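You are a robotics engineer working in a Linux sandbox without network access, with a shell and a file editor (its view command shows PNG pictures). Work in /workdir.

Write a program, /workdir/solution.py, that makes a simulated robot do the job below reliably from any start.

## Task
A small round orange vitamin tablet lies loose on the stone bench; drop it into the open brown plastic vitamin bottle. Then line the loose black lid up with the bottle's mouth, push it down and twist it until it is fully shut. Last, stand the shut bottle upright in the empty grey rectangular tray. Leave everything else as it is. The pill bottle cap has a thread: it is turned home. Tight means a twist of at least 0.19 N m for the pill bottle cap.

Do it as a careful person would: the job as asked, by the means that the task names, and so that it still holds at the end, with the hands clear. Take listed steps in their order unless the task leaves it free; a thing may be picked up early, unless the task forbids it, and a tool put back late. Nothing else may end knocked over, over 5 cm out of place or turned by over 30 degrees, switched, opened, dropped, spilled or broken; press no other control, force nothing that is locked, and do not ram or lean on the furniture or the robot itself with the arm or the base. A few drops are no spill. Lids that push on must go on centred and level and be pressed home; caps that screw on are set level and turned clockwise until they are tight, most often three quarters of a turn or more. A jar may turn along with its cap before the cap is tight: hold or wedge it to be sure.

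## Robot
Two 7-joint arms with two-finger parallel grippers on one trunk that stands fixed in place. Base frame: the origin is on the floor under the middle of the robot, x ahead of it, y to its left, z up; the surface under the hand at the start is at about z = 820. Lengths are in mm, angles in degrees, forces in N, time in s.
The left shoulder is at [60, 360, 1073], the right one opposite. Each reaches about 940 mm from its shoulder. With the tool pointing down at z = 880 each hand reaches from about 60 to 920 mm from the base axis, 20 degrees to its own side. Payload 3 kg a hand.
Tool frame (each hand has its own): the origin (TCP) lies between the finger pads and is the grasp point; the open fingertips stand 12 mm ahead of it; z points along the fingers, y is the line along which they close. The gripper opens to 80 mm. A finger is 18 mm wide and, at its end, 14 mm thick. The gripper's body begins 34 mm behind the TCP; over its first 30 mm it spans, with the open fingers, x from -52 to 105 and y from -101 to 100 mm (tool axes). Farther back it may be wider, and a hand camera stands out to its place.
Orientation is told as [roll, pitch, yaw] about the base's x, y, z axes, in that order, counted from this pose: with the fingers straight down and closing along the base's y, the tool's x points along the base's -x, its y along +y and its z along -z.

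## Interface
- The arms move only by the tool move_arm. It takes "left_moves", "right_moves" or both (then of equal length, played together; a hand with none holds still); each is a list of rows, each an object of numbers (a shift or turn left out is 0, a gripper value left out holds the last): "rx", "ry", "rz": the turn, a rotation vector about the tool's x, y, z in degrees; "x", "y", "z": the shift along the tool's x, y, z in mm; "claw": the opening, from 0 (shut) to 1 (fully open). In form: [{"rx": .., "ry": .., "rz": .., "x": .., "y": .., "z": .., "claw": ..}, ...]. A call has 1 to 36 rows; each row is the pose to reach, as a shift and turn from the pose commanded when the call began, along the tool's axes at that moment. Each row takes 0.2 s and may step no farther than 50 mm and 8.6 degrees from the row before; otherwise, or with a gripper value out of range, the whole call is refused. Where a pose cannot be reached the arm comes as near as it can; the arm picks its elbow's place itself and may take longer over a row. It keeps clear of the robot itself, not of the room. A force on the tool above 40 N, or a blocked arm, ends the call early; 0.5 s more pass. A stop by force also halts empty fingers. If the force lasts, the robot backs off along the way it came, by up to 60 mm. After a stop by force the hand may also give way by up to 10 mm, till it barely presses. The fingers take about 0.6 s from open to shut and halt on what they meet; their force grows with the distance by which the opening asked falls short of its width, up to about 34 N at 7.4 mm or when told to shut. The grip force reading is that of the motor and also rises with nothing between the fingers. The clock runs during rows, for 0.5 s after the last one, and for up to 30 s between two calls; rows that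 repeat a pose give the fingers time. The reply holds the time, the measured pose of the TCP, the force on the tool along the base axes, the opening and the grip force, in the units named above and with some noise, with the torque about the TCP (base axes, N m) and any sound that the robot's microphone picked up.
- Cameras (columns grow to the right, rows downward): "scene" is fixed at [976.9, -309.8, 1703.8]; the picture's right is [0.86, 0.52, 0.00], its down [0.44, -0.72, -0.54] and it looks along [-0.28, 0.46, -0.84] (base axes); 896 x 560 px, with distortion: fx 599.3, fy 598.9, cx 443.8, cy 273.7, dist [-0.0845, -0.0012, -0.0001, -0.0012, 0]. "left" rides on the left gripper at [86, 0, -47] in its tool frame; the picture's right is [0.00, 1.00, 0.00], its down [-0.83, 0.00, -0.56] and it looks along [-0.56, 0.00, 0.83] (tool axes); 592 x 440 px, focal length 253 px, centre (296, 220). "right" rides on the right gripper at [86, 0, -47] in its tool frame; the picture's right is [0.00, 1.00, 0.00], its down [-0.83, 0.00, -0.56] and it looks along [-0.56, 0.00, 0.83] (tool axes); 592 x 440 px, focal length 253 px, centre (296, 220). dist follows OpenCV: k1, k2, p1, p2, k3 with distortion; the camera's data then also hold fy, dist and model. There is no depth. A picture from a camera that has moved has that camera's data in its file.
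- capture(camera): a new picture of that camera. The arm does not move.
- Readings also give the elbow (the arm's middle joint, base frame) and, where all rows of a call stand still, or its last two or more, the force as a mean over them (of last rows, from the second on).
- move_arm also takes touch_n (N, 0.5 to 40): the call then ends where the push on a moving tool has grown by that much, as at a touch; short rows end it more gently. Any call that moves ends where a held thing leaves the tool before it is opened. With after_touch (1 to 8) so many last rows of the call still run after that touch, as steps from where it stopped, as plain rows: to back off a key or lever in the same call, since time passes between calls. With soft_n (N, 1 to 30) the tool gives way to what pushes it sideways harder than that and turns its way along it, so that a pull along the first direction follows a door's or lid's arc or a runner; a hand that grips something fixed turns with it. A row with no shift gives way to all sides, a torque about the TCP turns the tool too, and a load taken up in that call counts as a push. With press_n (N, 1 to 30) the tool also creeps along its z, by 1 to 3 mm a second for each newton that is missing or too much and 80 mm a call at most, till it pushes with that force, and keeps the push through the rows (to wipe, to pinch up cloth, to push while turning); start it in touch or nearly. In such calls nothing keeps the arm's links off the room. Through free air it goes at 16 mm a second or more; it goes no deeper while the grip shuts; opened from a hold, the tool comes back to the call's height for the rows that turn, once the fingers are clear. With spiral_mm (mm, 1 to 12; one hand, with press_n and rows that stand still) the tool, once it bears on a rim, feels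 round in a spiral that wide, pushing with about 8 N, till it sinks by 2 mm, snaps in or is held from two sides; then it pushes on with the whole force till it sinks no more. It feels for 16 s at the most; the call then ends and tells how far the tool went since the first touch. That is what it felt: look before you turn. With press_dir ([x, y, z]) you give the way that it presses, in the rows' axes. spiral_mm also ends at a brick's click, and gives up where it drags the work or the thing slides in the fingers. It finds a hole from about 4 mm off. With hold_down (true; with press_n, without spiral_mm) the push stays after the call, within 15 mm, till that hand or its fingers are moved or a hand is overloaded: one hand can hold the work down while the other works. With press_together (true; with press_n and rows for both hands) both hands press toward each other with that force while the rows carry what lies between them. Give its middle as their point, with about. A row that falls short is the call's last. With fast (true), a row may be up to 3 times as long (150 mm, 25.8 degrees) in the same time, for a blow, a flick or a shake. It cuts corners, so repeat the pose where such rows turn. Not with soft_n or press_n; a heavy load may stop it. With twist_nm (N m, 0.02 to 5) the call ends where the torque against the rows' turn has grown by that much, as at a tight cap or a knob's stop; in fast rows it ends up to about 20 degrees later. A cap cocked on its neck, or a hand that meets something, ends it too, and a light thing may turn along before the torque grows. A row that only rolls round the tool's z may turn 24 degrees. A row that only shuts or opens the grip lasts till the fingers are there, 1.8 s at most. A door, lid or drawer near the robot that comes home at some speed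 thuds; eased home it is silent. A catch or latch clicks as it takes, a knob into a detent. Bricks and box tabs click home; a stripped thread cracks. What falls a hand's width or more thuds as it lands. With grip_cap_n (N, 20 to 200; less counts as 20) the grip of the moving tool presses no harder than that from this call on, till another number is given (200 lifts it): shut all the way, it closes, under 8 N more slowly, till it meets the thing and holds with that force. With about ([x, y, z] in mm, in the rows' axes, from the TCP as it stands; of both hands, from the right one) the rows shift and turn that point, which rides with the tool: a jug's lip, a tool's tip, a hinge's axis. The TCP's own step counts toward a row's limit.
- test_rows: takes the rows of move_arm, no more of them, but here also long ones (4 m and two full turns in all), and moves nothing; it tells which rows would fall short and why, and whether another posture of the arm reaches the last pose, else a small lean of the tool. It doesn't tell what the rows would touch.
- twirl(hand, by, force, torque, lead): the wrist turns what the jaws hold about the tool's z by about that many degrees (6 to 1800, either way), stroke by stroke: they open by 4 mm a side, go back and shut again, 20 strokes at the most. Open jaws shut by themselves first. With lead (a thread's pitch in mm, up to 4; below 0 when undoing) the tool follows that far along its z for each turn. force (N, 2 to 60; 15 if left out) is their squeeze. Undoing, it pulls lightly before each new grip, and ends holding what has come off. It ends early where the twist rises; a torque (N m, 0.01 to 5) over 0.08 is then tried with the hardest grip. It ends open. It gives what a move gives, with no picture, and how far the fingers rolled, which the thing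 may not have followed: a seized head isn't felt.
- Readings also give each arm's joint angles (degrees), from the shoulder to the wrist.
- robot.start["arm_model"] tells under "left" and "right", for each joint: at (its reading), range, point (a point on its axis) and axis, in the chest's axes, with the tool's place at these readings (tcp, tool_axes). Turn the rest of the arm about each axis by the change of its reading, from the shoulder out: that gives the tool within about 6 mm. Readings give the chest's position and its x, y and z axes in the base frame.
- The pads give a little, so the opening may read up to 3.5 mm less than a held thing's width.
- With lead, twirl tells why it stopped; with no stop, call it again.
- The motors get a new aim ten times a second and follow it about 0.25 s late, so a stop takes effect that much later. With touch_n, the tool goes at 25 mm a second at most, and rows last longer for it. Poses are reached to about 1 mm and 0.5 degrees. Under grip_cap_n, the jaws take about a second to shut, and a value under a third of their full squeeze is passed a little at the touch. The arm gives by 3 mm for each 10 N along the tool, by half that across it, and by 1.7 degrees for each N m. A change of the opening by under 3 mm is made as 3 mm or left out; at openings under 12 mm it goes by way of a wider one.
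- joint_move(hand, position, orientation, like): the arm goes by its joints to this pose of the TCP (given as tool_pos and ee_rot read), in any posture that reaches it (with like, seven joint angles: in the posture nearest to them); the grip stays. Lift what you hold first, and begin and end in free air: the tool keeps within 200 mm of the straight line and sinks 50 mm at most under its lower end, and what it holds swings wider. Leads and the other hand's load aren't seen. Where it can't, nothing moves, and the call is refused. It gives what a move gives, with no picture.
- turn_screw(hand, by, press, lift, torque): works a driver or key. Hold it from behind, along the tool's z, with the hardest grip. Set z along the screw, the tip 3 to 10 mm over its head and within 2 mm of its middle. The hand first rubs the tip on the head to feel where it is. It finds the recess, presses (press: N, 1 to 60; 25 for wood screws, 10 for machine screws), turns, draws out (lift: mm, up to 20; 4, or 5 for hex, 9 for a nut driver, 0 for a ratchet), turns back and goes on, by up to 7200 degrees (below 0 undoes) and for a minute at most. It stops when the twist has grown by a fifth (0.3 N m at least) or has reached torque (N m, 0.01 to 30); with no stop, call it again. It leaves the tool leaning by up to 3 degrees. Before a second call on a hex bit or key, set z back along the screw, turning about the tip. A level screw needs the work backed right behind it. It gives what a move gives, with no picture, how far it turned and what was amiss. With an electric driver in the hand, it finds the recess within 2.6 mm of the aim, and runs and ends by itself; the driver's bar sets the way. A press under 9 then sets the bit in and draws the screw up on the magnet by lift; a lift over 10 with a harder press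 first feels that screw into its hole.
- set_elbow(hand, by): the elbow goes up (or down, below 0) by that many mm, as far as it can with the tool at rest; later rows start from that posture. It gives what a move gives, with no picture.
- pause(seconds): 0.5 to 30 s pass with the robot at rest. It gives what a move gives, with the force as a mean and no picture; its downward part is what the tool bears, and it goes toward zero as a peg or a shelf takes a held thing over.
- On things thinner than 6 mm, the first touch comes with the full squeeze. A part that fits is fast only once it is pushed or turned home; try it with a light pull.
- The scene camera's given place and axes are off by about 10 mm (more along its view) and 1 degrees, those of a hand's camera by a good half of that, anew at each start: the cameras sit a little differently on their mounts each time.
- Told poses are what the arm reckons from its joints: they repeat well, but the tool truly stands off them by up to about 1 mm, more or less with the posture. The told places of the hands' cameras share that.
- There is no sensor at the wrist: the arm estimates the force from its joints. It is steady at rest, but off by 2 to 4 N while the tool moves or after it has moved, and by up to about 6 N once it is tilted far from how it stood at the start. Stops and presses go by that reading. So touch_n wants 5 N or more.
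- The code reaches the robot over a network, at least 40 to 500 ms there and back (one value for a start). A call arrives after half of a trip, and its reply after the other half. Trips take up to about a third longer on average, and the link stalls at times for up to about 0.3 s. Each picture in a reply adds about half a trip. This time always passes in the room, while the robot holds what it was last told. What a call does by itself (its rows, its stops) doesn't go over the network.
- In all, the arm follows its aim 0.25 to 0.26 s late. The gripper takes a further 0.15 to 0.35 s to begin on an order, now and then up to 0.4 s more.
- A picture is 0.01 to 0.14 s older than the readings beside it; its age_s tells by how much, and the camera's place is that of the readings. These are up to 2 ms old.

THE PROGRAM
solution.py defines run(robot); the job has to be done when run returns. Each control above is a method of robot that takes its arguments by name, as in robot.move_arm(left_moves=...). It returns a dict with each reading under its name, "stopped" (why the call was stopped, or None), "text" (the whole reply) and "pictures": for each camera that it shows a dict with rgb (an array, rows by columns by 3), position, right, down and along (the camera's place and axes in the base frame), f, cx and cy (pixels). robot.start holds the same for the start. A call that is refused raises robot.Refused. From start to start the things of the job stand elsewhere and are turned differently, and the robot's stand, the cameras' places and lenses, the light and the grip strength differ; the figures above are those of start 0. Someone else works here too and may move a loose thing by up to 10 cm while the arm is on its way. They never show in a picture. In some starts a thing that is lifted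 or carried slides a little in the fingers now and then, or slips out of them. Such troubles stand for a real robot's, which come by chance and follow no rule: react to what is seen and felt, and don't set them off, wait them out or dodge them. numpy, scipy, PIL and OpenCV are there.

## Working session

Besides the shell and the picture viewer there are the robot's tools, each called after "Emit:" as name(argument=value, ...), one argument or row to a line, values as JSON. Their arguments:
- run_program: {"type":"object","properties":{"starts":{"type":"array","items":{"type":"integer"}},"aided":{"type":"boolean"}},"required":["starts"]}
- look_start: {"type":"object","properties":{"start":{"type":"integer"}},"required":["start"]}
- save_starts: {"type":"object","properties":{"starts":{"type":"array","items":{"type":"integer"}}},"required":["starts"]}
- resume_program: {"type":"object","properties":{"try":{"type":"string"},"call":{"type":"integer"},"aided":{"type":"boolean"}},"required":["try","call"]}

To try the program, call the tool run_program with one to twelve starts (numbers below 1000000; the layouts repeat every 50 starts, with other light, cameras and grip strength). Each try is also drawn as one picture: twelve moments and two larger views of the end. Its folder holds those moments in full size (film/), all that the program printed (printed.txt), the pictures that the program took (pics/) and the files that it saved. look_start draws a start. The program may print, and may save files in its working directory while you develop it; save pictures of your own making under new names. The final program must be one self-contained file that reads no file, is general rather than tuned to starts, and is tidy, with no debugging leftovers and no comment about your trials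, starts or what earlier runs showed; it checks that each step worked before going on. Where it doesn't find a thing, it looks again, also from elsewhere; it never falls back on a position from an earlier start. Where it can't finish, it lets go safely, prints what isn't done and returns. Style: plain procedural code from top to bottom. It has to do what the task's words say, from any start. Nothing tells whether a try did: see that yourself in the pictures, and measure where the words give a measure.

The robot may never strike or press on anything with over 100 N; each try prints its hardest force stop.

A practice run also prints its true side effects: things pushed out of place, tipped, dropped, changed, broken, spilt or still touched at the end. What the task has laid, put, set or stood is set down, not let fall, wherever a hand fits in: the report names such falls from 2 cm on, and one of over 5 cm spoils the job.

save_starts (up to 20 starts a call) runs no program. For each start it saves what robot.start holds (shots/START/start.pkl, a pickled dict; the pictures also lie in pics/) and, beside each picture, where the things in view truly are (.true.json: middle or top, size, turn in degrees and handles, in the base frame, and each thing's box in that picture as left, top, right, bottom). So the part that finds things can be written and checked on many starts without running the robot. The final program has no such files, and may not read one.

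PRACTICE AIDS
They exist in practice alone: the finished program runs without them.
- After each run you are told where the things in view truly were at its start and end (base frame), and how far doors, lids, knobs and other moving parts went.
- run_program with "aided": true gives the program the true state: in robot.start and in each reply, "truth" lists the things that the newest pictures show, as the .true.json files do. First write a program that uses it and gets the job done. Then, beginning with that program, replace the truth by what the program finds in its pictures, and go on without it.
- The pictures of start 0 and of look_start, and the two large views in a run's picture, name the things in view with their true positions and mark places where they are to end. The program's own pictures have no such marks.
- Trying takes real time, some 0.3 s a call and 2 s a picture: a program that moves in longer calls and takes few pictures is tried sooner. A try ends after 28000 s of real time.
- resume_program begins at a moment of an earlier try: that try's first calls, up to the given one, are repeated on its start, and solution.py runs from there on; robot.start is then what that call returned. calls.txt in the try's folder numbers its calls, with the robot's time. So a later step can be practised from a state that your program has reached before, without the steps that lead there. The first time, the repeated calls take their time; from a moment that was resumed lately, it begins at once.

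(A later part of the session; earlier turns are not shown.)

```bash
cd /workdir && grep -B5 -m1 "fell short" runs/011_start50/out.txt | cut -c1-330; echo; awk '/put_cap_on/{f=1} f' runs/011_start63/out.txt | grep -v "view" | sed 's/stopped in row.*/STOP/; s/_run_code\///' | cut -c1-165 | head -120
```

```text
 52   95.3 _run_code/drop_tablet/set_jaws r [741.4, -20.3, 916.9] [27.  0.] F[-0.9, 1.0, 0.8] w30.3 g0.0 q[22 49  6 67 -5 64  2] 
 53   96.7 _run_code/drop_tablet/back_off r [741.0, -20.5, 946.9] [27.  0.] F[0.2, 0.0, -1.5] w30.3 g0.1 q[22 47  7 66 -5 67  2] 
 54   98.1 _run_code/drop_tablet/travel r [741.4, -20.6, 999.6] [27.  0.] F[-0.6, -0.4, -0.5] w30.3 g0.1 q[22 45  7 62 -5 73  2] 
 55   99.9 _run_code/drop_tablet/travel r [753.2, -13.8, 1000.0] [27. -0.] F[-0.8, -0.2, -0.3] w79.5 g0.0 q[23 50  7 53 -5 77  2] 
 56  101.0 _run_code/drop_tablet/travel r [770.1, -5.0, 1000.1] [27.  0.] F[-1.2, -1.1, 0.6] w79.5 g0.1 q[24 61  6 34 -5 86  1] ['right hand out of reach, approached as far as the arm can: row 1 (row 1: the arm is stretched; short by 14.0 mm and 0.0 degrees)']
>>> Setback: the right hand fell short of where it was sent

 48   79.5 put_cap_on/pick/home_in l [682.0, 30.0, 874.1] [-28.  -0.] F[0.0, -0.1, 0.3] w54.0 g0.1 q[27 40  1 89 -1 51  1] 
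            cap [681.3  29.8] 0.96 1.0 1
            cap [681.3  29.8] 0.96 1.0 1
        find cap in 1 -> [681.3  29.8]
 50   82.1 put_cap_on/pick l [681.3, 29.9, 838.0] [-28.  -0.] F[0.0, -0.6, 0.1] w54.0 g0.1 q[27 44  2 89 -1 48  0] 
 51   84.2 pick/grasp/set_jaws l [681.3, 29.8, 838.1] [-28.  -0.] F[0.7, -0.9, 0.1] w36.7 g19.2 q[27 44  2 89 -1 47  0] 
 52   86.1 put_cap_on/carry l [681.1, 29.9, 933.3] [-28.  -0.] F[-0.2, -0.3, 0.0] w36.7 g19.2 q[26 35  2 88 -1 57  0] 
 53   89.3 put_cap_on/seat_cap/over_mouth l [648.0, -110.4, 965.0] [65.  0.] F[-0.4, 0.1, -0.5] w36.7 g19.2 q[ 46  44 -11  69   8  67 100] 
        hold [-0.1  0.  18.1  0. ] [-0.4  0.2] 1.0 [ 0.1  0.2 17.6  0.2] 1.0
            bottle [ 648.5 -109.4] 0.8 0.64 1
            bottle [ 648.5 -109.4] 0.81 0.64 1
            bottle [ 648.5 -109.4] 0.8 0.64 1
        find bottle in 1 -> [ 648.5 -109.4]
 56   91.7 put_cap_on/seat_cap/settle l [648.8, -109.5, 920.8] [66. -0.] F[-1.5, -0.3, -0.2] w36.7 g19.8 q[ 46  47 -11  71   9  63 100] 
 57   92.7 put_cap_on/seat_cap/settle l [648.0, -109.5, 920.5] [66.  0.] F[-1.0, -0.4, -0.3] w36.7 g19.0 q[ 46  47 -11  71   9  63 100] 
 58   93.8 put_cap_on/seat_cap/settle l [648.0, -109.5, 920.2] [65. -0.] F[-0.9, -0.7, 0.0] w36.7 g19.7 q[ 46  47 -11  71   9  63 100] 
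 59   94.9 put_cap_on/seat_cap/settle l [648.3, -110.2, 920.3] [66.  0.] F[-0.9, -0.7, -0.5] w36.7 g19.0 q[ 46  47 -11  70   9  63 100] 
 60   96.6 put_cap_on/seat_cap l [649.1, -110.5, 918.0] [66.  0.] F[-0.6, -1.2, -0.2] w36.7 g19.1 q[ 46  48 -11  70   9  63 100] ["STOP
        seat (0, 0) [ 0.7 -0.7 -0.1]
 61   97.7 put_cap_on/seat_cap/settle l [647.6, -110.1, 920.3] [66. -0.] F[-0.4, -1.3, -0.5] w36.7 g19.4 q[ 46  47 -11  71   9  62 100] 
 62   98.7 put_cap_on/seat_cap/settle l [647.9, -110.5, 920.9] [66. -0.] F[-0.6, -1.1, -0.6] w36.7 g19.0 q[ 46  47 -11  71   9  63 100] 
 63  100.5 put_cap_on/seat_cap l [648.6, -110.9, 917.9] [65.  0.] F[-1.2, -1.0, 0.0] w36.7 g19.3 q[ 46  47 -11  70   9  63 100] ["STOP
        seat (0.8, 0) [ 0.6 -0.4 -0.2]
 64  101.5 put_cap_on/seat_cap/settle l [647.9, -108.9, 921.1] [65.  0.] F[-1.5, -1.0, -0.8] w36.7 g19.4 q[ 46  47 -11  71   9  63 100] 
 65  102.6 put_cap_on/seat_cap/settle l [649.1, -108.6, 919.7] [66.  0.] F[-1.7, -0.9, -0.3] w36.7 g19.3 q[ 46  47 -11  71   9  63 100] 
 66  103.7 put_cap_on/seat_cap/settle l [648.6, -109.6, 921.0] [65.  0.] F[-1.2, -0.9, -0.4] w36.7 g19.5 q[ 46  47 -11  71   9  63 100] 
 67  104.7 put_cap_on/seat_cap/settle l [648.5, -109.6, 921.0] [65.  0.] F[-1.3, -0.9, -0.5] w36.7 g19.5 q[ 46  47 -11  71   9  63 100] 
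 68  106.5 put_cap_on/seat_cap l [649.8, -108.9, 917.9] [66. -1.] F[-1.4, -1.5, -0.3] w36.7 g19.4 q[ 45  47 -10  71   9  63 100] ["STOP
        seat (-0.8, 0) [ 1.1  0.2 -0.2]
 69  107.7 put_cap_on/seat_cap/over_mouth l [647.4, -109.3, 965.7] [65.  0.] F[-0.7, -1.0, 0.3] w36.7 g19.6 q[ 46  44 -11  68   8  68 100] 
        hold [-0.4  0.2 18.1  0. ] [-0.6  0.3] 0.99 [ 0.1  0.3 17.5  0.4] 1.0
            bottle [ 648.4 -109.7] 0.8 0.61 1
            bottle [ 648.4 -109.7] 0.8 0.61 1
            bottle [ 648.4 -109.7] 0.8 0.61 1
        find bottle in 1 -> [ 648.4 -109.7]
 72  110.1 put_cap_on/seat_cap/settle l [648.6, -110.2, 920.3] [66. -0.] F[-0.9, -1.0, 0.6] w36.7 g19.1 q[ 46  47 -10  71   9  63 100] 
 73  111.2 put_cap_on/seat_cap/settle l [648.6, -110.2, 920.4] [66. -0.] F[-0.8, -1.0, 0.7] w36.7 g18.9 q[ 46  47 -10  71   9  63 100] 
 74  112.3 put_cap_on/seat_cap/settle l [648.0, -111.2, 920.5] [65. -0.] F[-0.6, -0.6, 0.5] w36.7 g18.8 q[ 46  47 -10  70   9  63 100] 
 75  113.3 put_cap_on/seat_cap/settle l [648.8, -110.8, 920.3] [66.  0.] F[-0.7, -0.3, 0.6] w36.7 g19.2 q[ 46  48 -11  70   8  64 100] 
 76  115.1 put_cap_on/seat_cap l [649.1, -110.8, 918.4] [66. -0.] F[-0.6, -0.5, 0.7] w36.7 g18.6 q[ 46  47 -10  71   9  63 100] ["STOP
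        seat (0, 0) [ 0.6 -0.3  0.3]
 77  116.2 put_cap_on/seat_cap/settle l [647.3, -109.8, 920.4] [66. -0.] F[-0.4, -0.3, 0.7] w36.7 g19.2 q[ 46  47 -10  71   8  63 100] 
 78  117.3 put_cap_on/seat_cap/settle l [647.6, -110.3, 921.1] [65.  0.] F[-0.7, -0.6, 0.3] w36.7 g18.9 q[ 46  47 -10  71   8  63 100] 
 79  120.0 put_cap_on/seat_cap l [647.9, -110.3, 908.9] [65.  0.] F[-0.3, -0.3, 0.8] w36.7 g19.6 q[ 46  48 -10  71   9  62 100] ["STOP
        seat (0, 0.8) [ 0.1 -0.1 -9.2]
 80  121.1 put_cap_on/set_jaws l [647.9, -110.3, 908.9] [65.  0.] F[-0.3, -0.1, 0.5] w36.2 g38.6 q[ 46  48 -10  71   9  62 100] 
 81  128.9 _run_module_as_main/put_cap_on l [650.3, -109.7, 905.5] [161.  -1.] F[-1.6, 1.4, 17.1] w36.2 g39.3 q[  16   53   34   70  -30   64 -146] 
 82  130.2 _run_module_as_main/put_cap_on l [648.6, -109.1, 905.9] [-199.    0.] F[0.3, -1.6, -0.6] w36.2 g38.9 q[  16   53   34   70  -30   65 -147] 
 83  131.6 put_cap_on/set_jaws l [648.4, -109.1, 905.9] [-199.    0.] F[-0.2, -1.3, -1.2] w64.3 g0.0 q[  16   53   34   70  -30   65 -147] 
 84  133.1 put_cap_on/back_off l [648.0, -108.9, 955.2] [-199.    0.] F[0.0, 0.1, 0.3] w64.3 g0.1 q[  16   50   35   68  -28   70 -148] 
            bottle [ 647.4 -108.9] 0.63 0.13 1
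            bottle [ 647.4 -108.9] 0.61 0.13 1
            bottle [ 649. -109.] 0.42 0.13 1
        find bottle in 1 -> [ 647.4 -108.9]
 86  134.9 tighten_cap/travel l [648.6, -109.0, 1000.7] [-199.    0.] F[-0.7, -0.5, 0.7] w64.3 g0.1 q[  17   48   36   65  -27   75 -149] 
 87  139.0 tighten_cap/travel l [647.8, -108.8, 999.1] [-74.   0.] F[-1.1, -0.1, 0.2] w64.3 g0.0 q[ 28  43  17  66 -12  72 -30] 
 88  140.1 tighten_cap/travel l [646.8, -108.7, 965.5] [-74.  -0.] F[-0.5, -0.1, 0.9] w64.3 g0.0 q[ 28  45  16  69 -12  68 -29] 
            bottle [ 648.6 -109.1] 0.83 0.22 1
            bottle [ 648.6 -109. ] 0.83 0.22 1
            bottle [ 648.6 -109.1] 0.83 0.22 1
        find bottle in 1 -> [ 648.6 -109.1]
 90  141.7 tighten_cap/travel l [646.7, -108.8, 1000.2] [-74.  -0.] F[-0.4, -1.1, -0.1] w64.3 g0.0 q[ 28  43  16  66 -12  72 -30] 
 91  143.1 tighten_cap/travel l [649.1, 0.9, 1000.0] [-74.   0.] F[0.2, -0.9, 0.5] w64.3 g0.0 q[ 18  30  16  89  -9  63 -38] 
 92  146.1 tighten_cap/travel r [648.6, -196.9, 999.7] [-65. -15.] F[0.2, 0.0, 0.0] w79.7 g0.2 q[  6  17   6 107  15  61  69] 
 93  149.2 _run_module_as_main/tighten_cap r [649.0, -195.7, 950.8] [-90. -75.] F[0.5, 0.2, 0.8] w79.7 g0.2 q[-14  29  14 112  74  75  41] 
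 94  151.1 _run_module_as_main/tighten_cap r [648.7, -176.9, 885.4] [-90. -75.] F[1.5, -1.0, -0.9] w79.7 g0.1 q[-12  37  14 110  76  71  36] 
            bottle [ 648.1 -109.3] 0.78 0.23 1
            bottle [ 648.1 -109.3] 0.78 0.23 1
            bottle [ 648.1 -109.3] 0.77 0.23 1
        find bottle in 1 -> [ 648.1 -109.3]
 96  155.2 _run_module_as_main/tighten_cap r [647.6, -109.3, 866.2] [-90. -75.] F[-0.1, -0.4, 1.4] w79.7 g0.0 q[ -8  40  17 108  80  65  36] 
 97  157.4 tighten_cap/grasp/set_jaws r [647.5, -109.4, 866.5] [-90. -75.] F[0.0, -1.5, 1.0] w41.0 g38.0 q[ -8  41  17 108  80  65  36] 
 98  160.0 _run_module_as_main/tighten_cap l [632.3, -50.8, 940.5] [-74.  60.] F[-1.1, 1.1, 0.2] w64.3 g0.1 q[-26  58  69 115  34  -3 -99] 
 99  163.6 _run_module_as_main/tighten_cap l [648.1, -109.3, 904.9] [-74.  60.] F[-1.0, 1.4, 0.4] w64.3 g0.0 q[-14  64  64 104  32  -3 -97] 
100  165.6 tighten_cap/grasp/set_jaws l [648.0, -109.4, 904.8] [-74.  60.] F[-0.9, 1.2, 0.2] w36.2 g39.5 q[-14  64  64 104  32  -3 -97] 
101  166.7 _run_module_as_main/tighten_cap l [648.3, -108.9, 904.9] [-76.  60.] F[-2.3, 0.1, 0.0] w36.2 g40.2 q[-14  63  63 103  31   0 -97] 
        twist 3 0.1
102  167.7 _run_module_as_main/tighten_cap l [648.4, -109.3, 904.8] [-80.  60.] F[-3.5, -0.3, 0.8] w36.2 g40.0 q[-14  63  62 102  29   5 -98] 
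        twist 6 0.17
103  168.8 _run_module_as_main/tighten_cap l [649.2, -109.8, 904.7] [-83.  60.] F[-5.2, 0.1, -0.4] w36.2 g39.6 q[-14  62  61 101  28   9 -98] 
        twist 9 0.15
104  169.8 _run_module_as_main/tighten_cap l [648.5, -109.1, 905.0] [-86.  60.] F[-2.9, -1.1, -0.4] w36.2 g39.4 q[-14  62  60 100  27  13 -98] 
        twist 12 0.24
105  170.9 _run_module_as_main/tighten_cap l [648.6, -109.2, 905.1] [-89.  60.] F[-3.2, -0.6, -0.3] w36.2 g39.5 q[-14  62  60  99  26  17 -98] 
        twist 15 0.32
106  171.9 _run_module_as_main/tighten_cap l [648.6, -109.1, 904.8] [-92.  60.] F[-3.5, -1.2, 0.2] w36.2 g39.7 q[-14  62  59  97  24  21 -99] 
        twist 18 0.35
107  173.0 _run_module_as_main/tighten_cap l [648.7, -108.9, 904.7] [-95.  60.] F[-3.5, -1.6, 0.4] w36.2 g39.5 q[-14  62  58  96  23  25 -99] 
        twist 21 0.43
108  174.1 _run_module_as_main/tighten_cap l [648.6, -109.3, 905.2] [-98.  60.] F[-2.7, -0.8, -1.0] w36.2 g39.2 q[-13  62  58  94  22  29 -99] 
        twist 24 0.38
109  175.2 _run_module_as_main/tighten_cap l [648.8, -109.0, 904.6] [-100.   60.] F[-2.6, -1.4, 0.4] w36.2 g39.7 q[-12  63  57  92  21  33 -99] 
        twist 27 0.58
110  176.6 tighten_cap/set_jaws l [649.0, -107.9, 906.1] [-102.   60.] F[-0.2, 1.0, 0.1] w64.3 g0.1 q[ -12   63   57   91   20   34 -100] 
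111  178.2 tighten_cap/withdraw/back_off l [661.4, -48.7, 941.3] [-102.   60.] F[0.0, -0.1, -0.8] w64.3 g0.0 q[ -21   58   59   95   20   39 -100] 
112  179.5 tighten_cap/withdraw l [661.5, -48.7, 1000.6] [-102.   60.] F[-0.1, 0.7, -0.6] w64.3 g0.0 q[-23  53  62  95  21  42 -96] 
113  182.0 tighten_cap/withdraw l [661.5, -48.6, 1010.5] [-102.   -0.] F[-0.9, -1.3, -0.7] w64.3 g0.0 q[ 14  39  29  76 -19  70 -58] 
114  183.6 tighten_cap/withdraw/set_jaws r [647.4, -109.2, 866.5] [-90. -75.] F[1.8, 1.2, -0.4] w66.2 g0.0 q[ -8  41  17 108  80  65  36] 
115  185.3 tighten_cap/withdraw/back_off r [647.9, -177.0, 884.7] [-90. -75.] F[0.2, -0.2, -1.0] w66.2 g0.1 q[-13  37  14 110  75  71  36] 
116  186.5 tighten_cap/withdraw r [647.5, -176.9, 944.6] [-90. -75.] F[0.9, -0.4, -0.3] w66.2 g0.0 q[-13  30  15 112  75  73  41] 
117  191.8 tighten_cap/withdraw r [647.9, -176.9, 1010.8] [-65.  -0.] F[0.7, 0.6, -1.7] w66.2 g0.0 q[-32  24  55 107 -22  60  97] 
118  194.4 home_in/park/travel r [480.1, -379.5, 1120.3] [0. 0.] F[0.2, 0.7, -0.9] w79.9 g0.1 q[-43 -30  35 136  18  71 -18] 
119  197.5 pick/home_in/travel l [648.4, -109.1, 1000.2] [-21.  -0.] F[-0.6, -0.3, -0.6] w64.3 g0.0 q[ 28  43  16  66 -11  72  22] 
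120  198.6 pick/home_in/travel l [648.6, -109.3, 994.0] [-21.  -0.] F[-0.5, -0.5, -0.3] w64.3 g0.0 q[ 29  44  16  66 -11  72  23] 
            bottle [ 648.3 -108.9] 0.77 0.18 1
            bottle [ 648.3 -108.9] 0.77 0.18 1
            bottle [ 648.3 -108.9] 0.77 0.18 1
            bottle [ 648.3 -108.9] 0.77 0.18 1
        find bottle in 1 -> [ 648.3 -108.9]
122  200.4 stand_in_tray/pick/home_in l [648.1, -108.8, 939.4] [-20.   0.] F[-0.4, -0.3, 0.0] w64.3 g0.1 q[ 28  46  15  71 -12  65  24] 
            bottle [ 648.1 -109. ] 0.86 0.24 1
            bottle [ 648.1 -109. ] 0.87 0.24 1
            bottle [ 648.1 -109. ] 0.86 0.24 1
            bottle [ 648.1 -109. ] 0.88 0.24 1
        find bottle in 1 -> [ 648.1 -109. ]
124  204.2 stand_in_tray/pick l [647.8, -109.2, 877.9] [-20.   0.] F[-0.7, -0.5, 0.8] w64.3 g0.1 q[ 29  50  14  72 -13  59  24] 
125  206.3 pick/grasp/set_jaws l [647.9, -109.1, 877.7] [-21.   0.] F[0.0, -0.1, -0.1] w42.4 g18.7 q[ 29  50  14  72 -13  59  24] 
126  207.9 stand_in_tray/carry l [648.0, -108.8, 928.2] [-21.  -0.] F[0.0, -0.9, -1.8] w42.4 g18.8 q[ 28  47  15  71 -11  64  23] 
        hold [-0.1  0.  57.7  0. ] [-0.7  0.1] 0.51 [ 1.5  0.1 60.4 -4.5] 0.64
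128  209.3 stand_in_tray/carry l [648.2, -109.0, 929.9] [-21.   0.] F[-0.3, -1.0, -1.3] w42.4 g19.0 q[ 29  47  14  70 -12  64  23] 
```

View /workdir/runs/011_start63/film.png

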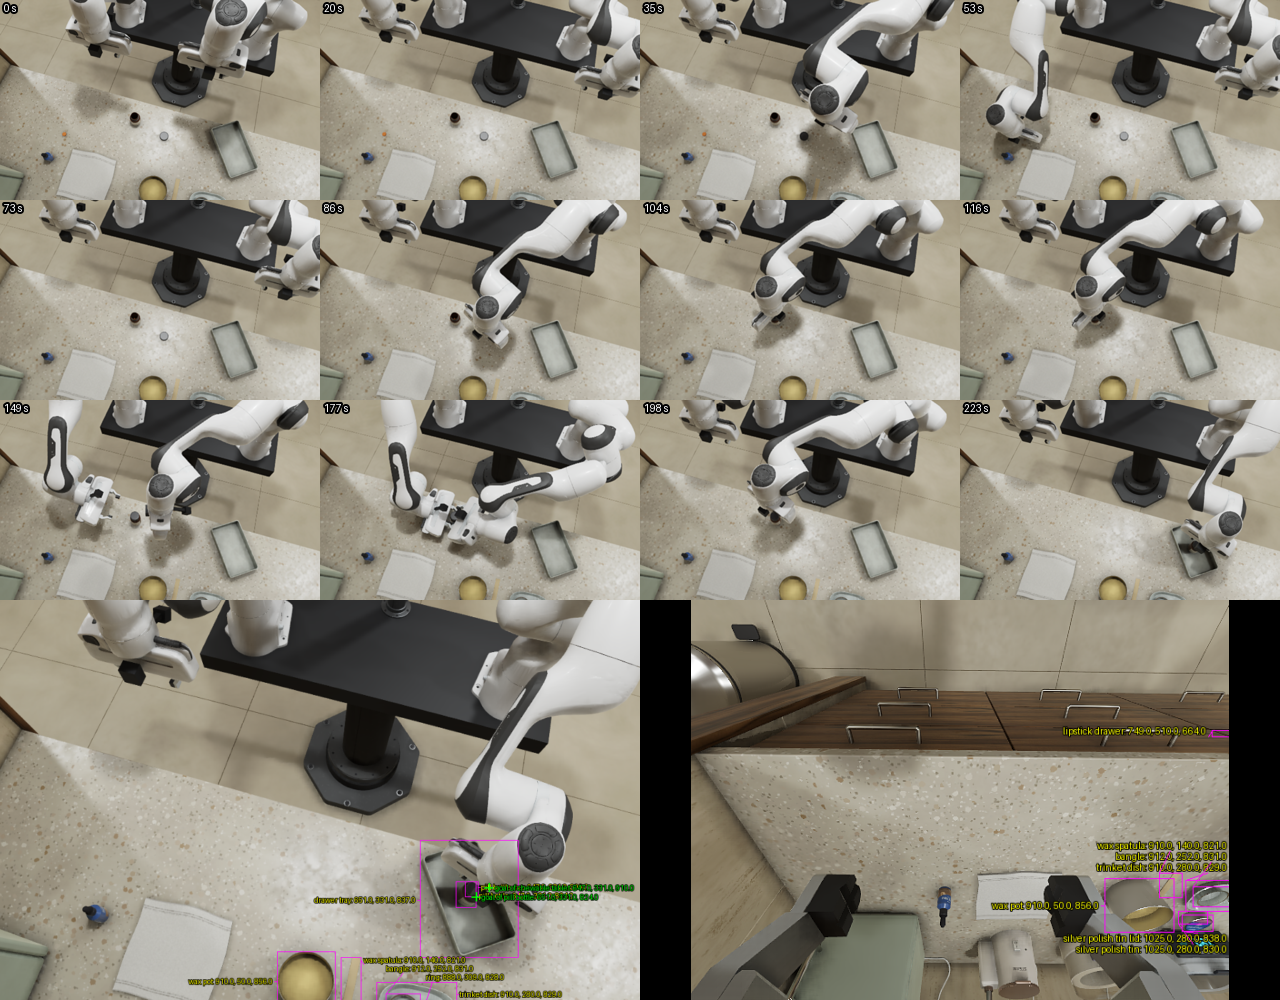

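```bash
cd /workdir && cat build.sh && cat src/head.py && cat src/vision.py
```

```text
cd /workdir
if [ "$1" = final ]; then cat src/head.py src/vision.py src/motion.py src/job.py | grep -v 'DEBUG.append' > solution.py
else cat src/head.py src/vision.py src/motion.py src/job.py src/debug.py $2 > solution.py; fi
python3 -m pyflakes solution.py 2>/dev/null; python3 -c "import solution"
"""Drop the tablet into the bottle, screw the cap on tight and stand the bottle in the tray.

Lengths are in mm and angles in degrees, in the robot's base frame.
"""
import itertools

import cv2
import numpy as np
from scipy.ndimage import gaussian_filter1d, map_coordinates
from scipy.optimize import least_squares
from scipy.spatial.transform import Rotation

BENCH = 820.0
UP = np.array([0.0, 0.0, 1.0])
DOWN = np.diag([-1.0, 1.0, -1.0])
SHOULDER = {"left": np.array([60.0, 360.0, 1073.0]), "right": np.array([60.0, -360.0, 1073.0])}
SIDE = {"left": 1, "right": -1}

# The part of the bench that is mapped from above.
MAP_CORNER = np.array([460.0, -700.0])
MAP_SIZE = np.array([560, 1460])

# Round things are stacks of convex parts, each a list of (height, radius).
BOTTLE_BODY = [(0, 20), (4, 21.9), (54.5, 21.9), (64, 18), (66, 18)]
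SHAPES = {
    "tablet": [[(0, 8.3), (1, 9.05), (4.7, 9.05), (5.7, 8.3)]],
    "cap": [[(0, 18.6), (14.7, 18.6), (15.7, 18)]],
    "bottle": [BOTTLE_BODY, [(66, 15.65), (80, 15.65)]],
}
CAPPED_BOTTLE = [BOTTLE_BODY, [(66, 18), (68, 18.6), (82.7, 18.6), (83.7, 18)]]
MOUTH = BENCH + 80
TRAY_HALF = np.array([108.5, 63.5])
TRAY_RIM = BENCH + 35
TRAY_FLOOR = BENCH + 4

# Camera poses of the left hand, mirrored for the right: x, y, z, yaw, pitch.
SURVEY = [(600, 430, 1100, 20, -10), (700, 330, 1030, 80, 0), (690, 260, 1160, 0, 0), (700, 230, 1030, -80, 0),
          (640, 100, 1100, -20, -15)]
SECOND_SURVEY = [(680, 520, 1080, 30, 0), (760, 330, 1060, 0, -10), (580, 260, 1060, 0, -15), (700, 60, 1060, -40, 0)]
THIRD_SURVEY = [(640, 560, 1040, 60, 0), (780, 440, 1020, -20, 0), (620, 300, 1020, -60, 0), (740, 170, 1020, 20, 0),
                (600, 40, 1020, -70, 0)]

CRUISE = BENCH + 180    # an empty hand passes over everything at this height
JAWS = {"tablet": 38, "cap": 54, "bottle": 64}
GENTLE = 20             # N, the grip for carrying
HEADINGS = (-90, -75, -105)
STROKE = 36             # how far the cap is turned in one hold while it is tightened
TIGHT = 0.55            # N m as read; the wrists' own friction adds up to 0.25 to the cap's twist

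robot = None
readings = {}   # the robot's newest readings
wound = {}      # each hand's yaw, counted through whole turns
mount = {}      # each hand camera's mount error: shift and turn in its own axes
room = {}       # the bench's front edge and the free space over it
known = {}      # where the loose things of the job were last seen
held = {}       # for each hand that holds something: what, and where it was taken from
done = set()    # the steps that are finished


class Setback(Exception):
    """A step did not work; the hands let go and the bench is looked over again."""


def unit(angle):
    return np.array([np.cos(np.radians(angle)), np.sin(np.radians(angle))])


def bearing(vector):
    return np.degrees(np.arctan2(vector[1], vector[0]))


def distance(a, b):
    return np.hypot(a[0] - b[0], a[1] - b[1])


def at_height(point, z):
    return np.array([point[0], point[1], z], float)


def ramp(value, low, high):
    return np.clip((value - low) / (high - low), 0, 1)


def peak(before, at, after):
    """Where a parabola through three samples peaks, counted from the middle one."""
    return 0.5 * (before - after) / np.minimum(before - 2 * at + after, -1e-9)


# ---------------------------------------------------------------- cameras

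def make_view(picture, hand, pose, gap):
    """A hand camera's picture, scaled so that the bench is about white, with its geometry."""
    rgb = picture["rgb"].astype(np.float32) + 4
    rgb /= np.median(rgb[:280].reshape(-1, 3), axis=0)
    lens = np.array([[picture["f"], 0, picture["cx"]],
                     [0, picture.get("fy", picture["f"]), picture["cy"]], [0, 0, 1]])
    if "dist" in picture:
        rgb = np.maximum(cv2.undistort(rgb, lens, np.array(picture["dist"], float)), 0.01)
    axes = np.array([picture["right"], picture["down"], picture["along"]]).T
    view = {"hand": hand, "rgb": rgb, "lens": lens, "pose": pose, "gap": gap,
            "place": np.array(picture["position"], float), "axes": Rotation.from_matrix(axes).as_matrix()}
    mask_fingers(view)
    return view


def mask_fingers(view, margin=2):
    """Marks the pixels that show the room and not the hand's own fingers."""
    view["open"] = np.zeros(view["rgb"].shape[:2], np.uint8)
    view["open"][3:-3, 3:-3] = 1
    point, axes = view["pose"]
    inner = view["gap"] / 2 - margin - 1
    for side in (-1, 1):
        corners = [(x * (9 + margin), side * y, z) for x in (-1, 1)
                   for y, z in ((inner, 12 + margin), (inner + 17 + 2 * margin, 12 + margin),
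                                (inner - 6, -30), (inner + 50, -30))]
        mask_out(view, point + np.array(corners) @ axes.T)


def mask_out(view, points):
    cv2.fillConvexPoly(view["open"], cv2.convexHull(project(view, points).round().astype(np.int32)), 0)


def camera(view, error=None):
    """The camera's true place and axes, given the error of its mount."""
    error = mount[view["hand"]] if error is None else error
    return (view["place"] + view["axes"] @ error[:3],
            view["axes"] @ Rotation.from_rotvec(error[3:], degrees=True).as_matrix())


def project(view, points):
    place, axes = camera(view)
    rays = (points - place) @ axes @ view["lens"].T
    return rays[..., :2] / np.maximum(rays[..., 2:], 5)


def onto_bench(view, pixels, error):
    place, axes = camera(view, error)
    rays = np.c_[pixels, np.ones(len(pixels))] @ np.linalg.inv(view["lens"]).T @ axes.T
    return place[:2] + rays[:, :2] * (BENCH - place[2]) / rays[:, 2:]


def top_view(view, image, z, cell=1):
    """The image laid onto the level plane at z, and where that is seen steeply enough."""
    place, axes = camera(view)
    x, y = MAP_CORNER - place[:2]
    warp = view["lens"] @ axes.T @ np.array([[0, cell, x], [cell, 0, y], [0, 0, z - place[2]]])
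    rows, columns = MAP_SIZE // cell
    i, j = np.ogrid[:rows, :columns]
    steep = (x + i * cell) ** 2 + (y + j * cell) ** 2 < (2.2 * (place[2] - z)) ** 2
    ahead = warp[2, 0] * j + warp[2, 1] * i + warp[2, 2] > 5
    laid, seen = (cv2.warpPerspective(layer, warp, (columns, rows), borderMode=cv2.BORDER_REPLICATE,
                                      flags=cv2.INTER_LINEAR | cv2.WARP_INVERSE_MAP)
                  for layer in (image, view["open"]))
    return laid, (seen > 0) & steep & ahead


def speckles(view):
    """The bench's grain from above, free of light and shade."""
    laid, seen = top_view(view, np.log(view["rgb"].mean(2)), BENCH)
    return np.clip(cv2.GaussianBlur(laid, (0, 0), 1.2) - cv2.GaussianBlur(laid, (0, 0), 4), -0.08, 0.08), seen


def match_speckles(views, reach):
    """For each pair of views, the pixels that show the same patches of the bench."""
    grains = [speckles(view) for view in views]
    half, wide = 20, 20 + reach
    matches = []
    for a, b in itertools.combinations(range(len(views)), 2):
        shared = cv2.erode((grains[a][1] & grains[b][1]).astype(np.uint8), np.ones((2 * half, 2 * half)))
        pairs = []
        for i, j in itertools.product(*(range(wide, size - wide - 1, 30) for size in MAP_SIZE)):
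            if not shared[i, j]:
                continue
            score = cv2.matchTemplate(grains[b][0][i - wide:i + wide + 1, j - wide:j + wide + 1],
                                      grains[a][0][i - half:i + half + 1, j - half:j + half + 1],
                                      cv2.TM_CCOEFF_NORMED)
            k, m = np.unravel_index(score.argmax(), score.shape)
            if score[k, m] > 0.7 and min(k, m) > 0 and max(k, m) < 2 * reach:
                pairs.append([[i, j, BENCH], [i + k - reach + peak(*score[k - 1:k + 2, m]),
                                              j + m - reach + peak(*score[k, m - 1:m + 2]), BENCH]])
        if len(pairs) > 3:
            points = np.array(pairs) + at_height(MAP_CORNER, 0)
            matches.append((views[a], project(views[a], points[:, 0]), views[b], project(views[b], points[:, 1])))
    return matches


def calibrate(hand, views):
    """Finds the camera's mount error that makes the bench's grain agree in all views."""
    def mismatch(error):
        gaps = [(onto_bench(a, in_a, error) - onto_bench(b, in_b, error)).ravel() for a, in_a, b, in_b in matches]
        return np.concatenate(gaps + [error * [0.1, 0.1, 0.1, 1, 1, 1]])

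    for reach, margin in ((36, 9), (5, 3)):
        for view in views:
            mask_fingers(view, margin)
        matches = match_speckles(views, reach)
        rough = least_squares(mismatch, mount[hand], loss="soft_l1").x
        mount[hand] = least_squares(mismatch, rough, loss="cauchy", f_scale=0.5).x
    left_over = np.abs(mismatch(mount[hand]))
    return len(left_over) > 150 and np.median(left_over) < 0.8


def height_map(views):
    """How high things may stand on each 4 mm cell: space is free along rays that end on bare bench."""
    grains, plain = [], []
    for view in views:
        grain, seen = speckles(view)
        shade = cv2.GaussianBlur(np.log(top_view(view, view["rgb"][..., 2], BENCH)[0]), (0, 0), 3)
        grains.append(grain)
        plain.append(seen & (shade > -1) & (cv2.morphologyEx(shade, cv2.MORPH_GRADIENT, np.ones((13, 13))) < 0.5))
    power = [cv2.blur(grain * grain, (25, 25)) + 1e-6 for grain in grains]
    bare = [np.zeros(MAP_SIZE, bool) for _ in views]
    for a, b in itertools.combinations(range(len(views)), 2):
        if np.linalg.norm(views[a]["place"] - views[b]["place"]) > 80:
            alike = cv2.blur(grains[a] * grains[b], (25, 25)) > 0.62 * np.sqrt(power[a] * power[b])
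            bare[a] |= alike & plain[a] & plain[b]
            bare[b] |= alike & plain[a] & plain[b]
    bare = [(cv2.blur(cells.astype(np.float32), (29, 29))[::4, ::4] > 0.8).astype(np.uint8) for cells in bare]
    filled = np.ones(bare[0].shape, bool)
    heights = np.zeros(bare[0].shape)
    for height in range(0, 130, 10):
        for view, cells in zip(views, bare):
            place = camera(view)[0]
            scale = (place[2] - BENCH) / (place[2] - BENCH - height)
            i, j = (place[:2] - MAP_CORNER) / 4 * (1 - scale)
            filled &= cv2.warpAffine(cells, np.array([[scale, 0, j], [0, scale, i]]), cells.shape[::-1],
                                     flags=cv2.INTER_NEAREST | cv2.WARP_INVERSE_MAP) == 0
        heights[filled] = height + 10
    share = (heights == 0).mean(1)
    front = np.argmax(share > 0.5 * share.max())
    heights[:front + 4] = 0
    return heights, MAP_CORNER[0] + 4 * front


# ---------------------------------------------------------------- finding things

def solid(shape, foot, axis=UP):
    """Points on the rings of each part of a round thing."""
    across = np.cross(axis, [0.6, 0.64, 0.48])
    across /= np.linalg.norm(across)
    ring = unit(np.arange(0, 360, 5)).T @ np.array([across, np.cross(axis, across)])
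    return [np.vstack([foot + height * axis + radius * ring for height, radius in part]) for part in shape]


def outline(view, parts):
    """Visible pixels of a solid's outline, their outward normals and the part that each is on."""
    hulls = [cv2.convexHull(project(view, part).astype(np.float32))[:, 0] for part in parts]
    rows = []
    for number, hull in enumerate(hulls):
        sides = np.roll(hull, -1, 0) - hull
        lengths = np.linalg.norm(sides, axis=1) + 1e-6
        run = np.cumsum(lengths)
        marks = np.arange(0, run[-1], max(2, run[-1] / 120))
        i = np.minimum(np.searchsorted(run, marks), len(run) - 1)
        tangents = sides[i] / lengths[i, None]
        pixels = hull[i] + tangents * (marks - run[i] + lengths[i])[:, None]
        rows += [(x, y, ty, -tx, number) for (x, y), (tx, ty) in zip(pixels.tolist(), tangents.tolist())
                 if all(cv2.pointPolygonTest(other, (x, y), True) < -1 for other in hulls if other is not hull)]
    rows = np.array(rows).reshape(-1, 5)
    return rows[map_coordinates(view["open"], [rows[:, 1], rows[:, 0]], order=0) > 0], len(rows)


def find_edges(view, parts, reach):
    """Near the outline, where the picture steps from dark to bright in blue: normal, offset, part."""
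    rows, count = outline(view, parts)
    steps = np.arange(-reach - 2, reach + 2.1, 0.5)
    probes = rows[:, None, :2] + rows[:, None, 2:4] * steps[:, None]
    level = map_coordinates(view["rgb"][..., 2], [probes[..., 1], probes[..., 0]], order=1, mode="nearest")
    slope = gaussian_filter1d(level, 1.6, axis=1, order=1)
    i, k = np.arange(len(rows)), 4 + (slope * (1 - 0.4 * (steps / reach) ** 2))[:, 4:-4].argmax(1)
    shift = steps[k] + 0.5 * np.clip(peak(slope[i, k - 1], slope[i, k], slope[i, k + 1]), -1, 1)
    edges = np.c_[rows[:, 2:4], (rows[:, :2] * rows[:, 2:4]).sum(1) + shift, rows[:, 4]]
    return edges[level[i, k - 4] < 0.78 * level[i, k + 4]], len(rows), count


def fit_solid(views, build, guess, reaches):
    """Fits the numbers that build() makes a solid from; also tells the share of its outline that is borne out."""
    def misfit(numbers):
        parts = build(numbers)
        gaps = [edges[edges[:, 3] == k, 2] - (project(view, part) @ edges[edges[:, 3] == k, :2].T).max(0)
                for view, (edges, _, _) in zip(views, found) for k, part in enumerate(parts)]
        return np.concatenate(gaps + [0.02 * (numbers - guess)])

    guess = numbers = np.array(guess, float)
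    for reach in (*reaches, 0):
        parts = build(numbers)
        spans = [max(2.5, reach * view["lens"][0, 0] / np.linalg.norm(parts[0].mean(0) - view["place"]))
                 for view in views]
        found = [find_edges(view, parts, span) for view, span in zip(views, spans)]
        numbers = numbers + least_squares(lambda step: misfit(numbers + step), 0 * numbers, loss="cauchy",
                                          f_scale=np.mean(spans) / 5, max_nfev=12, xtol=1e-3).x
    shown = max(sum(visible for _, visible, _ in found), 0.55 * min(count for _, _, count in found), 1)
    return numbers, (np.abs(misfit(numbers)[:-len(guess)]) < 1.1).sum() / shown


def likeness(view, colour):
    """For each pixel, how well it fits one of the colours orange, black, brown and dark."""
    red, green, blue = cv2.split(cv2.GaussianBlur(view["rgb"], (0, 0), 0.8))
    if colour == "orange":
        return ramp((red - blue) / (red + blue), 0.2, 0.36) * ramp(red, 0.28, 0.48) * ramp(green / red, 0.9, 0.8)
    warm = ramp((red - green) / (red + green), 0.06, 0.16)
    return ramp(green, 0.7, 0.45) * {"black": 1 - warm, "brown": warm, "dark": 1}[colour]


def disc(radius):
    cells = cv2.getStructuringElement(cv2.MORPH_ELLIPSE, (2 * radius + 1, 2 * radius + 1)).astype(np.float32)
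    return cells / cells.sum()


def patches(views, colour, z, radius, near, within):
    """The likeliest places of a round patch of that colour at height z."""
    total = weight = 0
    for view in views:
        laid, seen = top_view(view, likeness(view, colour), z, 2)
        total, weight = total + laid * seen, weight + seen.astype(np.float32)
    inner, outer = (cv2.filter2D(total, -1, disc(r)) / (cv2.filter2D(weight, -1, disc(r)) + 0.1)
                    for r in (round(radius / 2), round(radius * 1.1)))
    score = inner - outer
    x, y = MAP_CORNER[:, None, None] + 2 * np.indices(score.shape)
    score[(np.hypot(x - near[0], y - near[1]) > within) | (x < room["front"] - 25)] = 0
    i, j = np.nonzero((score > 0.12) & (score == cv2.dilate(score, np.ones((11, 11)))))
    return [np.array([x[i[k], j[k]], y[i[k], j[k]]]) for k in np.argsort(-score[i, j])[:8]]


def colour_share(views, colour, parts):
    """How much of the solid's picture has that colour."""
    values = []
    for view in views:
        inside = np.zeros_like(view["open"])
        for part in parts:
            cv2.fillConvexPoly(inside, cv2.convexHull(project(view, part).round().astype(np.int32)), 1)
        values.append(likeness(view, colour)[inside & view["open"] > 0])
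    return np.concatenate(values + [[0]]).mean()


def showing(views, point):
    """The views that show a point from fairly near."""
    return [view for view in views if distance(view["place"], point) < 2.2 * (view["place"][2] - point[2])
            and map_coordinates(view["open"], project(view, point)[::-1, None], order=0)[0]]


def shape_of(name):
    return CAPPED_BOTTLE if name == "bottle" and "cap on" in done else SHAPES[name]


def radius_of(name):
    return max(radius for part in shape_of(name) for _, radius in part)


def height_of(name):
    return shape_of(name)[-1][-1][0]


def outside_tray(points, tray):
    """How far points lie outside the tray's rim; below 0 inside it."""
    axes = np.array([unit(tray[2]), unit(tray[2] + 90)])
    return (np.abs((points[..., :2] - tray[:2]) @ axes.T) - TRAY_HALF).max(-1)


def floor_at(place):
    return TRAY_FLOOR if "tray" in known and outside_tray(place[:2], known["tray"]) < 0 else BENCH


def is_lying(place):
    """A place is (x, y) for a thing that stands, (x, y, heading from foot to top) for one on its side."""
    return len(place) == 3


def placed(name, place):
    if not is_lying(place):
        return solid(shape_of(name), at_height(place, floor_at(place)))
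    axis = at_height(unit(place[2]), 0)
    middle = at_height(place, floor_at(place) + radius_of(name))
    return solid(shape_of(name), middle - axis * height_of(name) / 2, axis)


def find_round(name, views, near=(0, 0), within=1e4, lying=False):
    """The place of the tablet, the cap or the bottle; or None."""
    colour, least_colour, least_share = {"tablet": ("orange", 0.35, 0.75), "cap": ("black", 0.5, 0.7),
                                         "bottle": ("brown", 0.07 if "cap on" in done else 0.2, 0.42)}[name]
    z = BENCH + (radius_of(name) if lying else min(height_of(name) - 2, 55))
    reaches = (16, 12, 6, 3) if lying else (12, 6, 3) if name == "bottle" else (6, 3)
    places = [np.array(near[:2], float)] + patches(views, colour, z, radius_of(name), near, within)
    if name == "bottle":
        places += patches(views, "dark", z if lying else MOUTH, 17, near, within)
    best = None
    for place in places:
        some = showing(views, at_height(place, z))
        guesses = [(*place, heading) for heading in range(0, 360, 45)] if lying else [place]
        for guess in guesses if some else []:
            if colour_share(some, colour, placed(name, np.array(guess))) < least_colour / 2:
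                continue
            found, share = fit_solid(some, lambda numbers: placed(name, numbers), guess, reaches)
            DEBUG.append((name, found.round(1), round(share, 2), round(colour_share(some, colour, placed(name, found)), 2), len(some)))
            if share > least_share and colour_share(some, colour, placed(name, found)) > least_colour:
                best, least_share = found, share
    return best


def find_tray(views, near=(0, 0), within=1e4):
    """The tray's middle and heading, from the thin bright line of its rim; or None."""
    total = weight = 0
    for view in views:
        laid, seen = top_view(view, np.log(view["rgb"].mean(2)), TRAY_RIM)
        laid = cv2.GaussianBlur(laid, (0, 0), 1.6)
        bends = np.array([cv2.Sobel(laid, -1, dx, dy)[::2, ::2] for dx, dy in ((0, 2), (1, 1), (2, 0))])
        seen = cv2.erode(seen.astype(np.uint8), np.ones((7, 7)))[::2, ::2]
        total, weight = total + seen * bends / (np.linalg.norm(bends, axis=0) + 0.03), weight + seen
    bends = np.pad(total / np.maximum(weight, 1), ((0, 0), (66, 66), (66, 66))).astype(np.float32)
    rows, columns = weight.shape
    x, y = MAP_CORNER[:, None, None] + 2 * np.indices(weight.shape)
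    allowed = np.hypot(x - near[0], y - near[1]) < within
    best, best_score = None, 0
    for heading in np.arange(0, 180, 1.5):
        sides = []
        for k in range(4):
            normal, along = unit(heading + 90 * k), unit(heading + 90 * k + 90)
            ridge = np.tensordot(-np.float32([normal[0] ** 2, 2 * normal[0] * normal[1], normal[1] ** 2]), bends, 1)
            marks = normal * TRAY_HALF[k % 2] + np.outer(np.linspace(-0.9, 0.9, 14), along) * TRAY_HALF[1 - k % 2]
            sides.append(sum(ridge[i:i + rows, j:j + columns] for i, j in (marks / 2 + 66).round().astype(int)) / 14)
        score = np.clip(sides, 0, 0.45).mean(0) * allowed
        i = np.unravel_index(score.argmax(), score.shape)
        DEBUG.append(("tray", x[i], y[i], heading, score[i]))
        if score[i] > max(best_score, 0.25):
            best, best_score = np.array([x[i], y[i], heading]), score[i]
    return best


def find(name, views, near=(0, 0), within=1e4):
    """Looks for a thing in all the views together, then in each alone; standing first, then on its side."""
    groups = [views] + [[view] for view in reversed(views) if len(views) > 1]
    for lying, group in itertools.product((False, True) if name in ("cap", "bottle") else (False,), groups):
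        if name == "tray":
            place = find_tray(group, near, within)
        else:
            place = find_round(name, group, near, within, lying) if group is views or not lying else None
        if place is not None:
            return place
    return None
```

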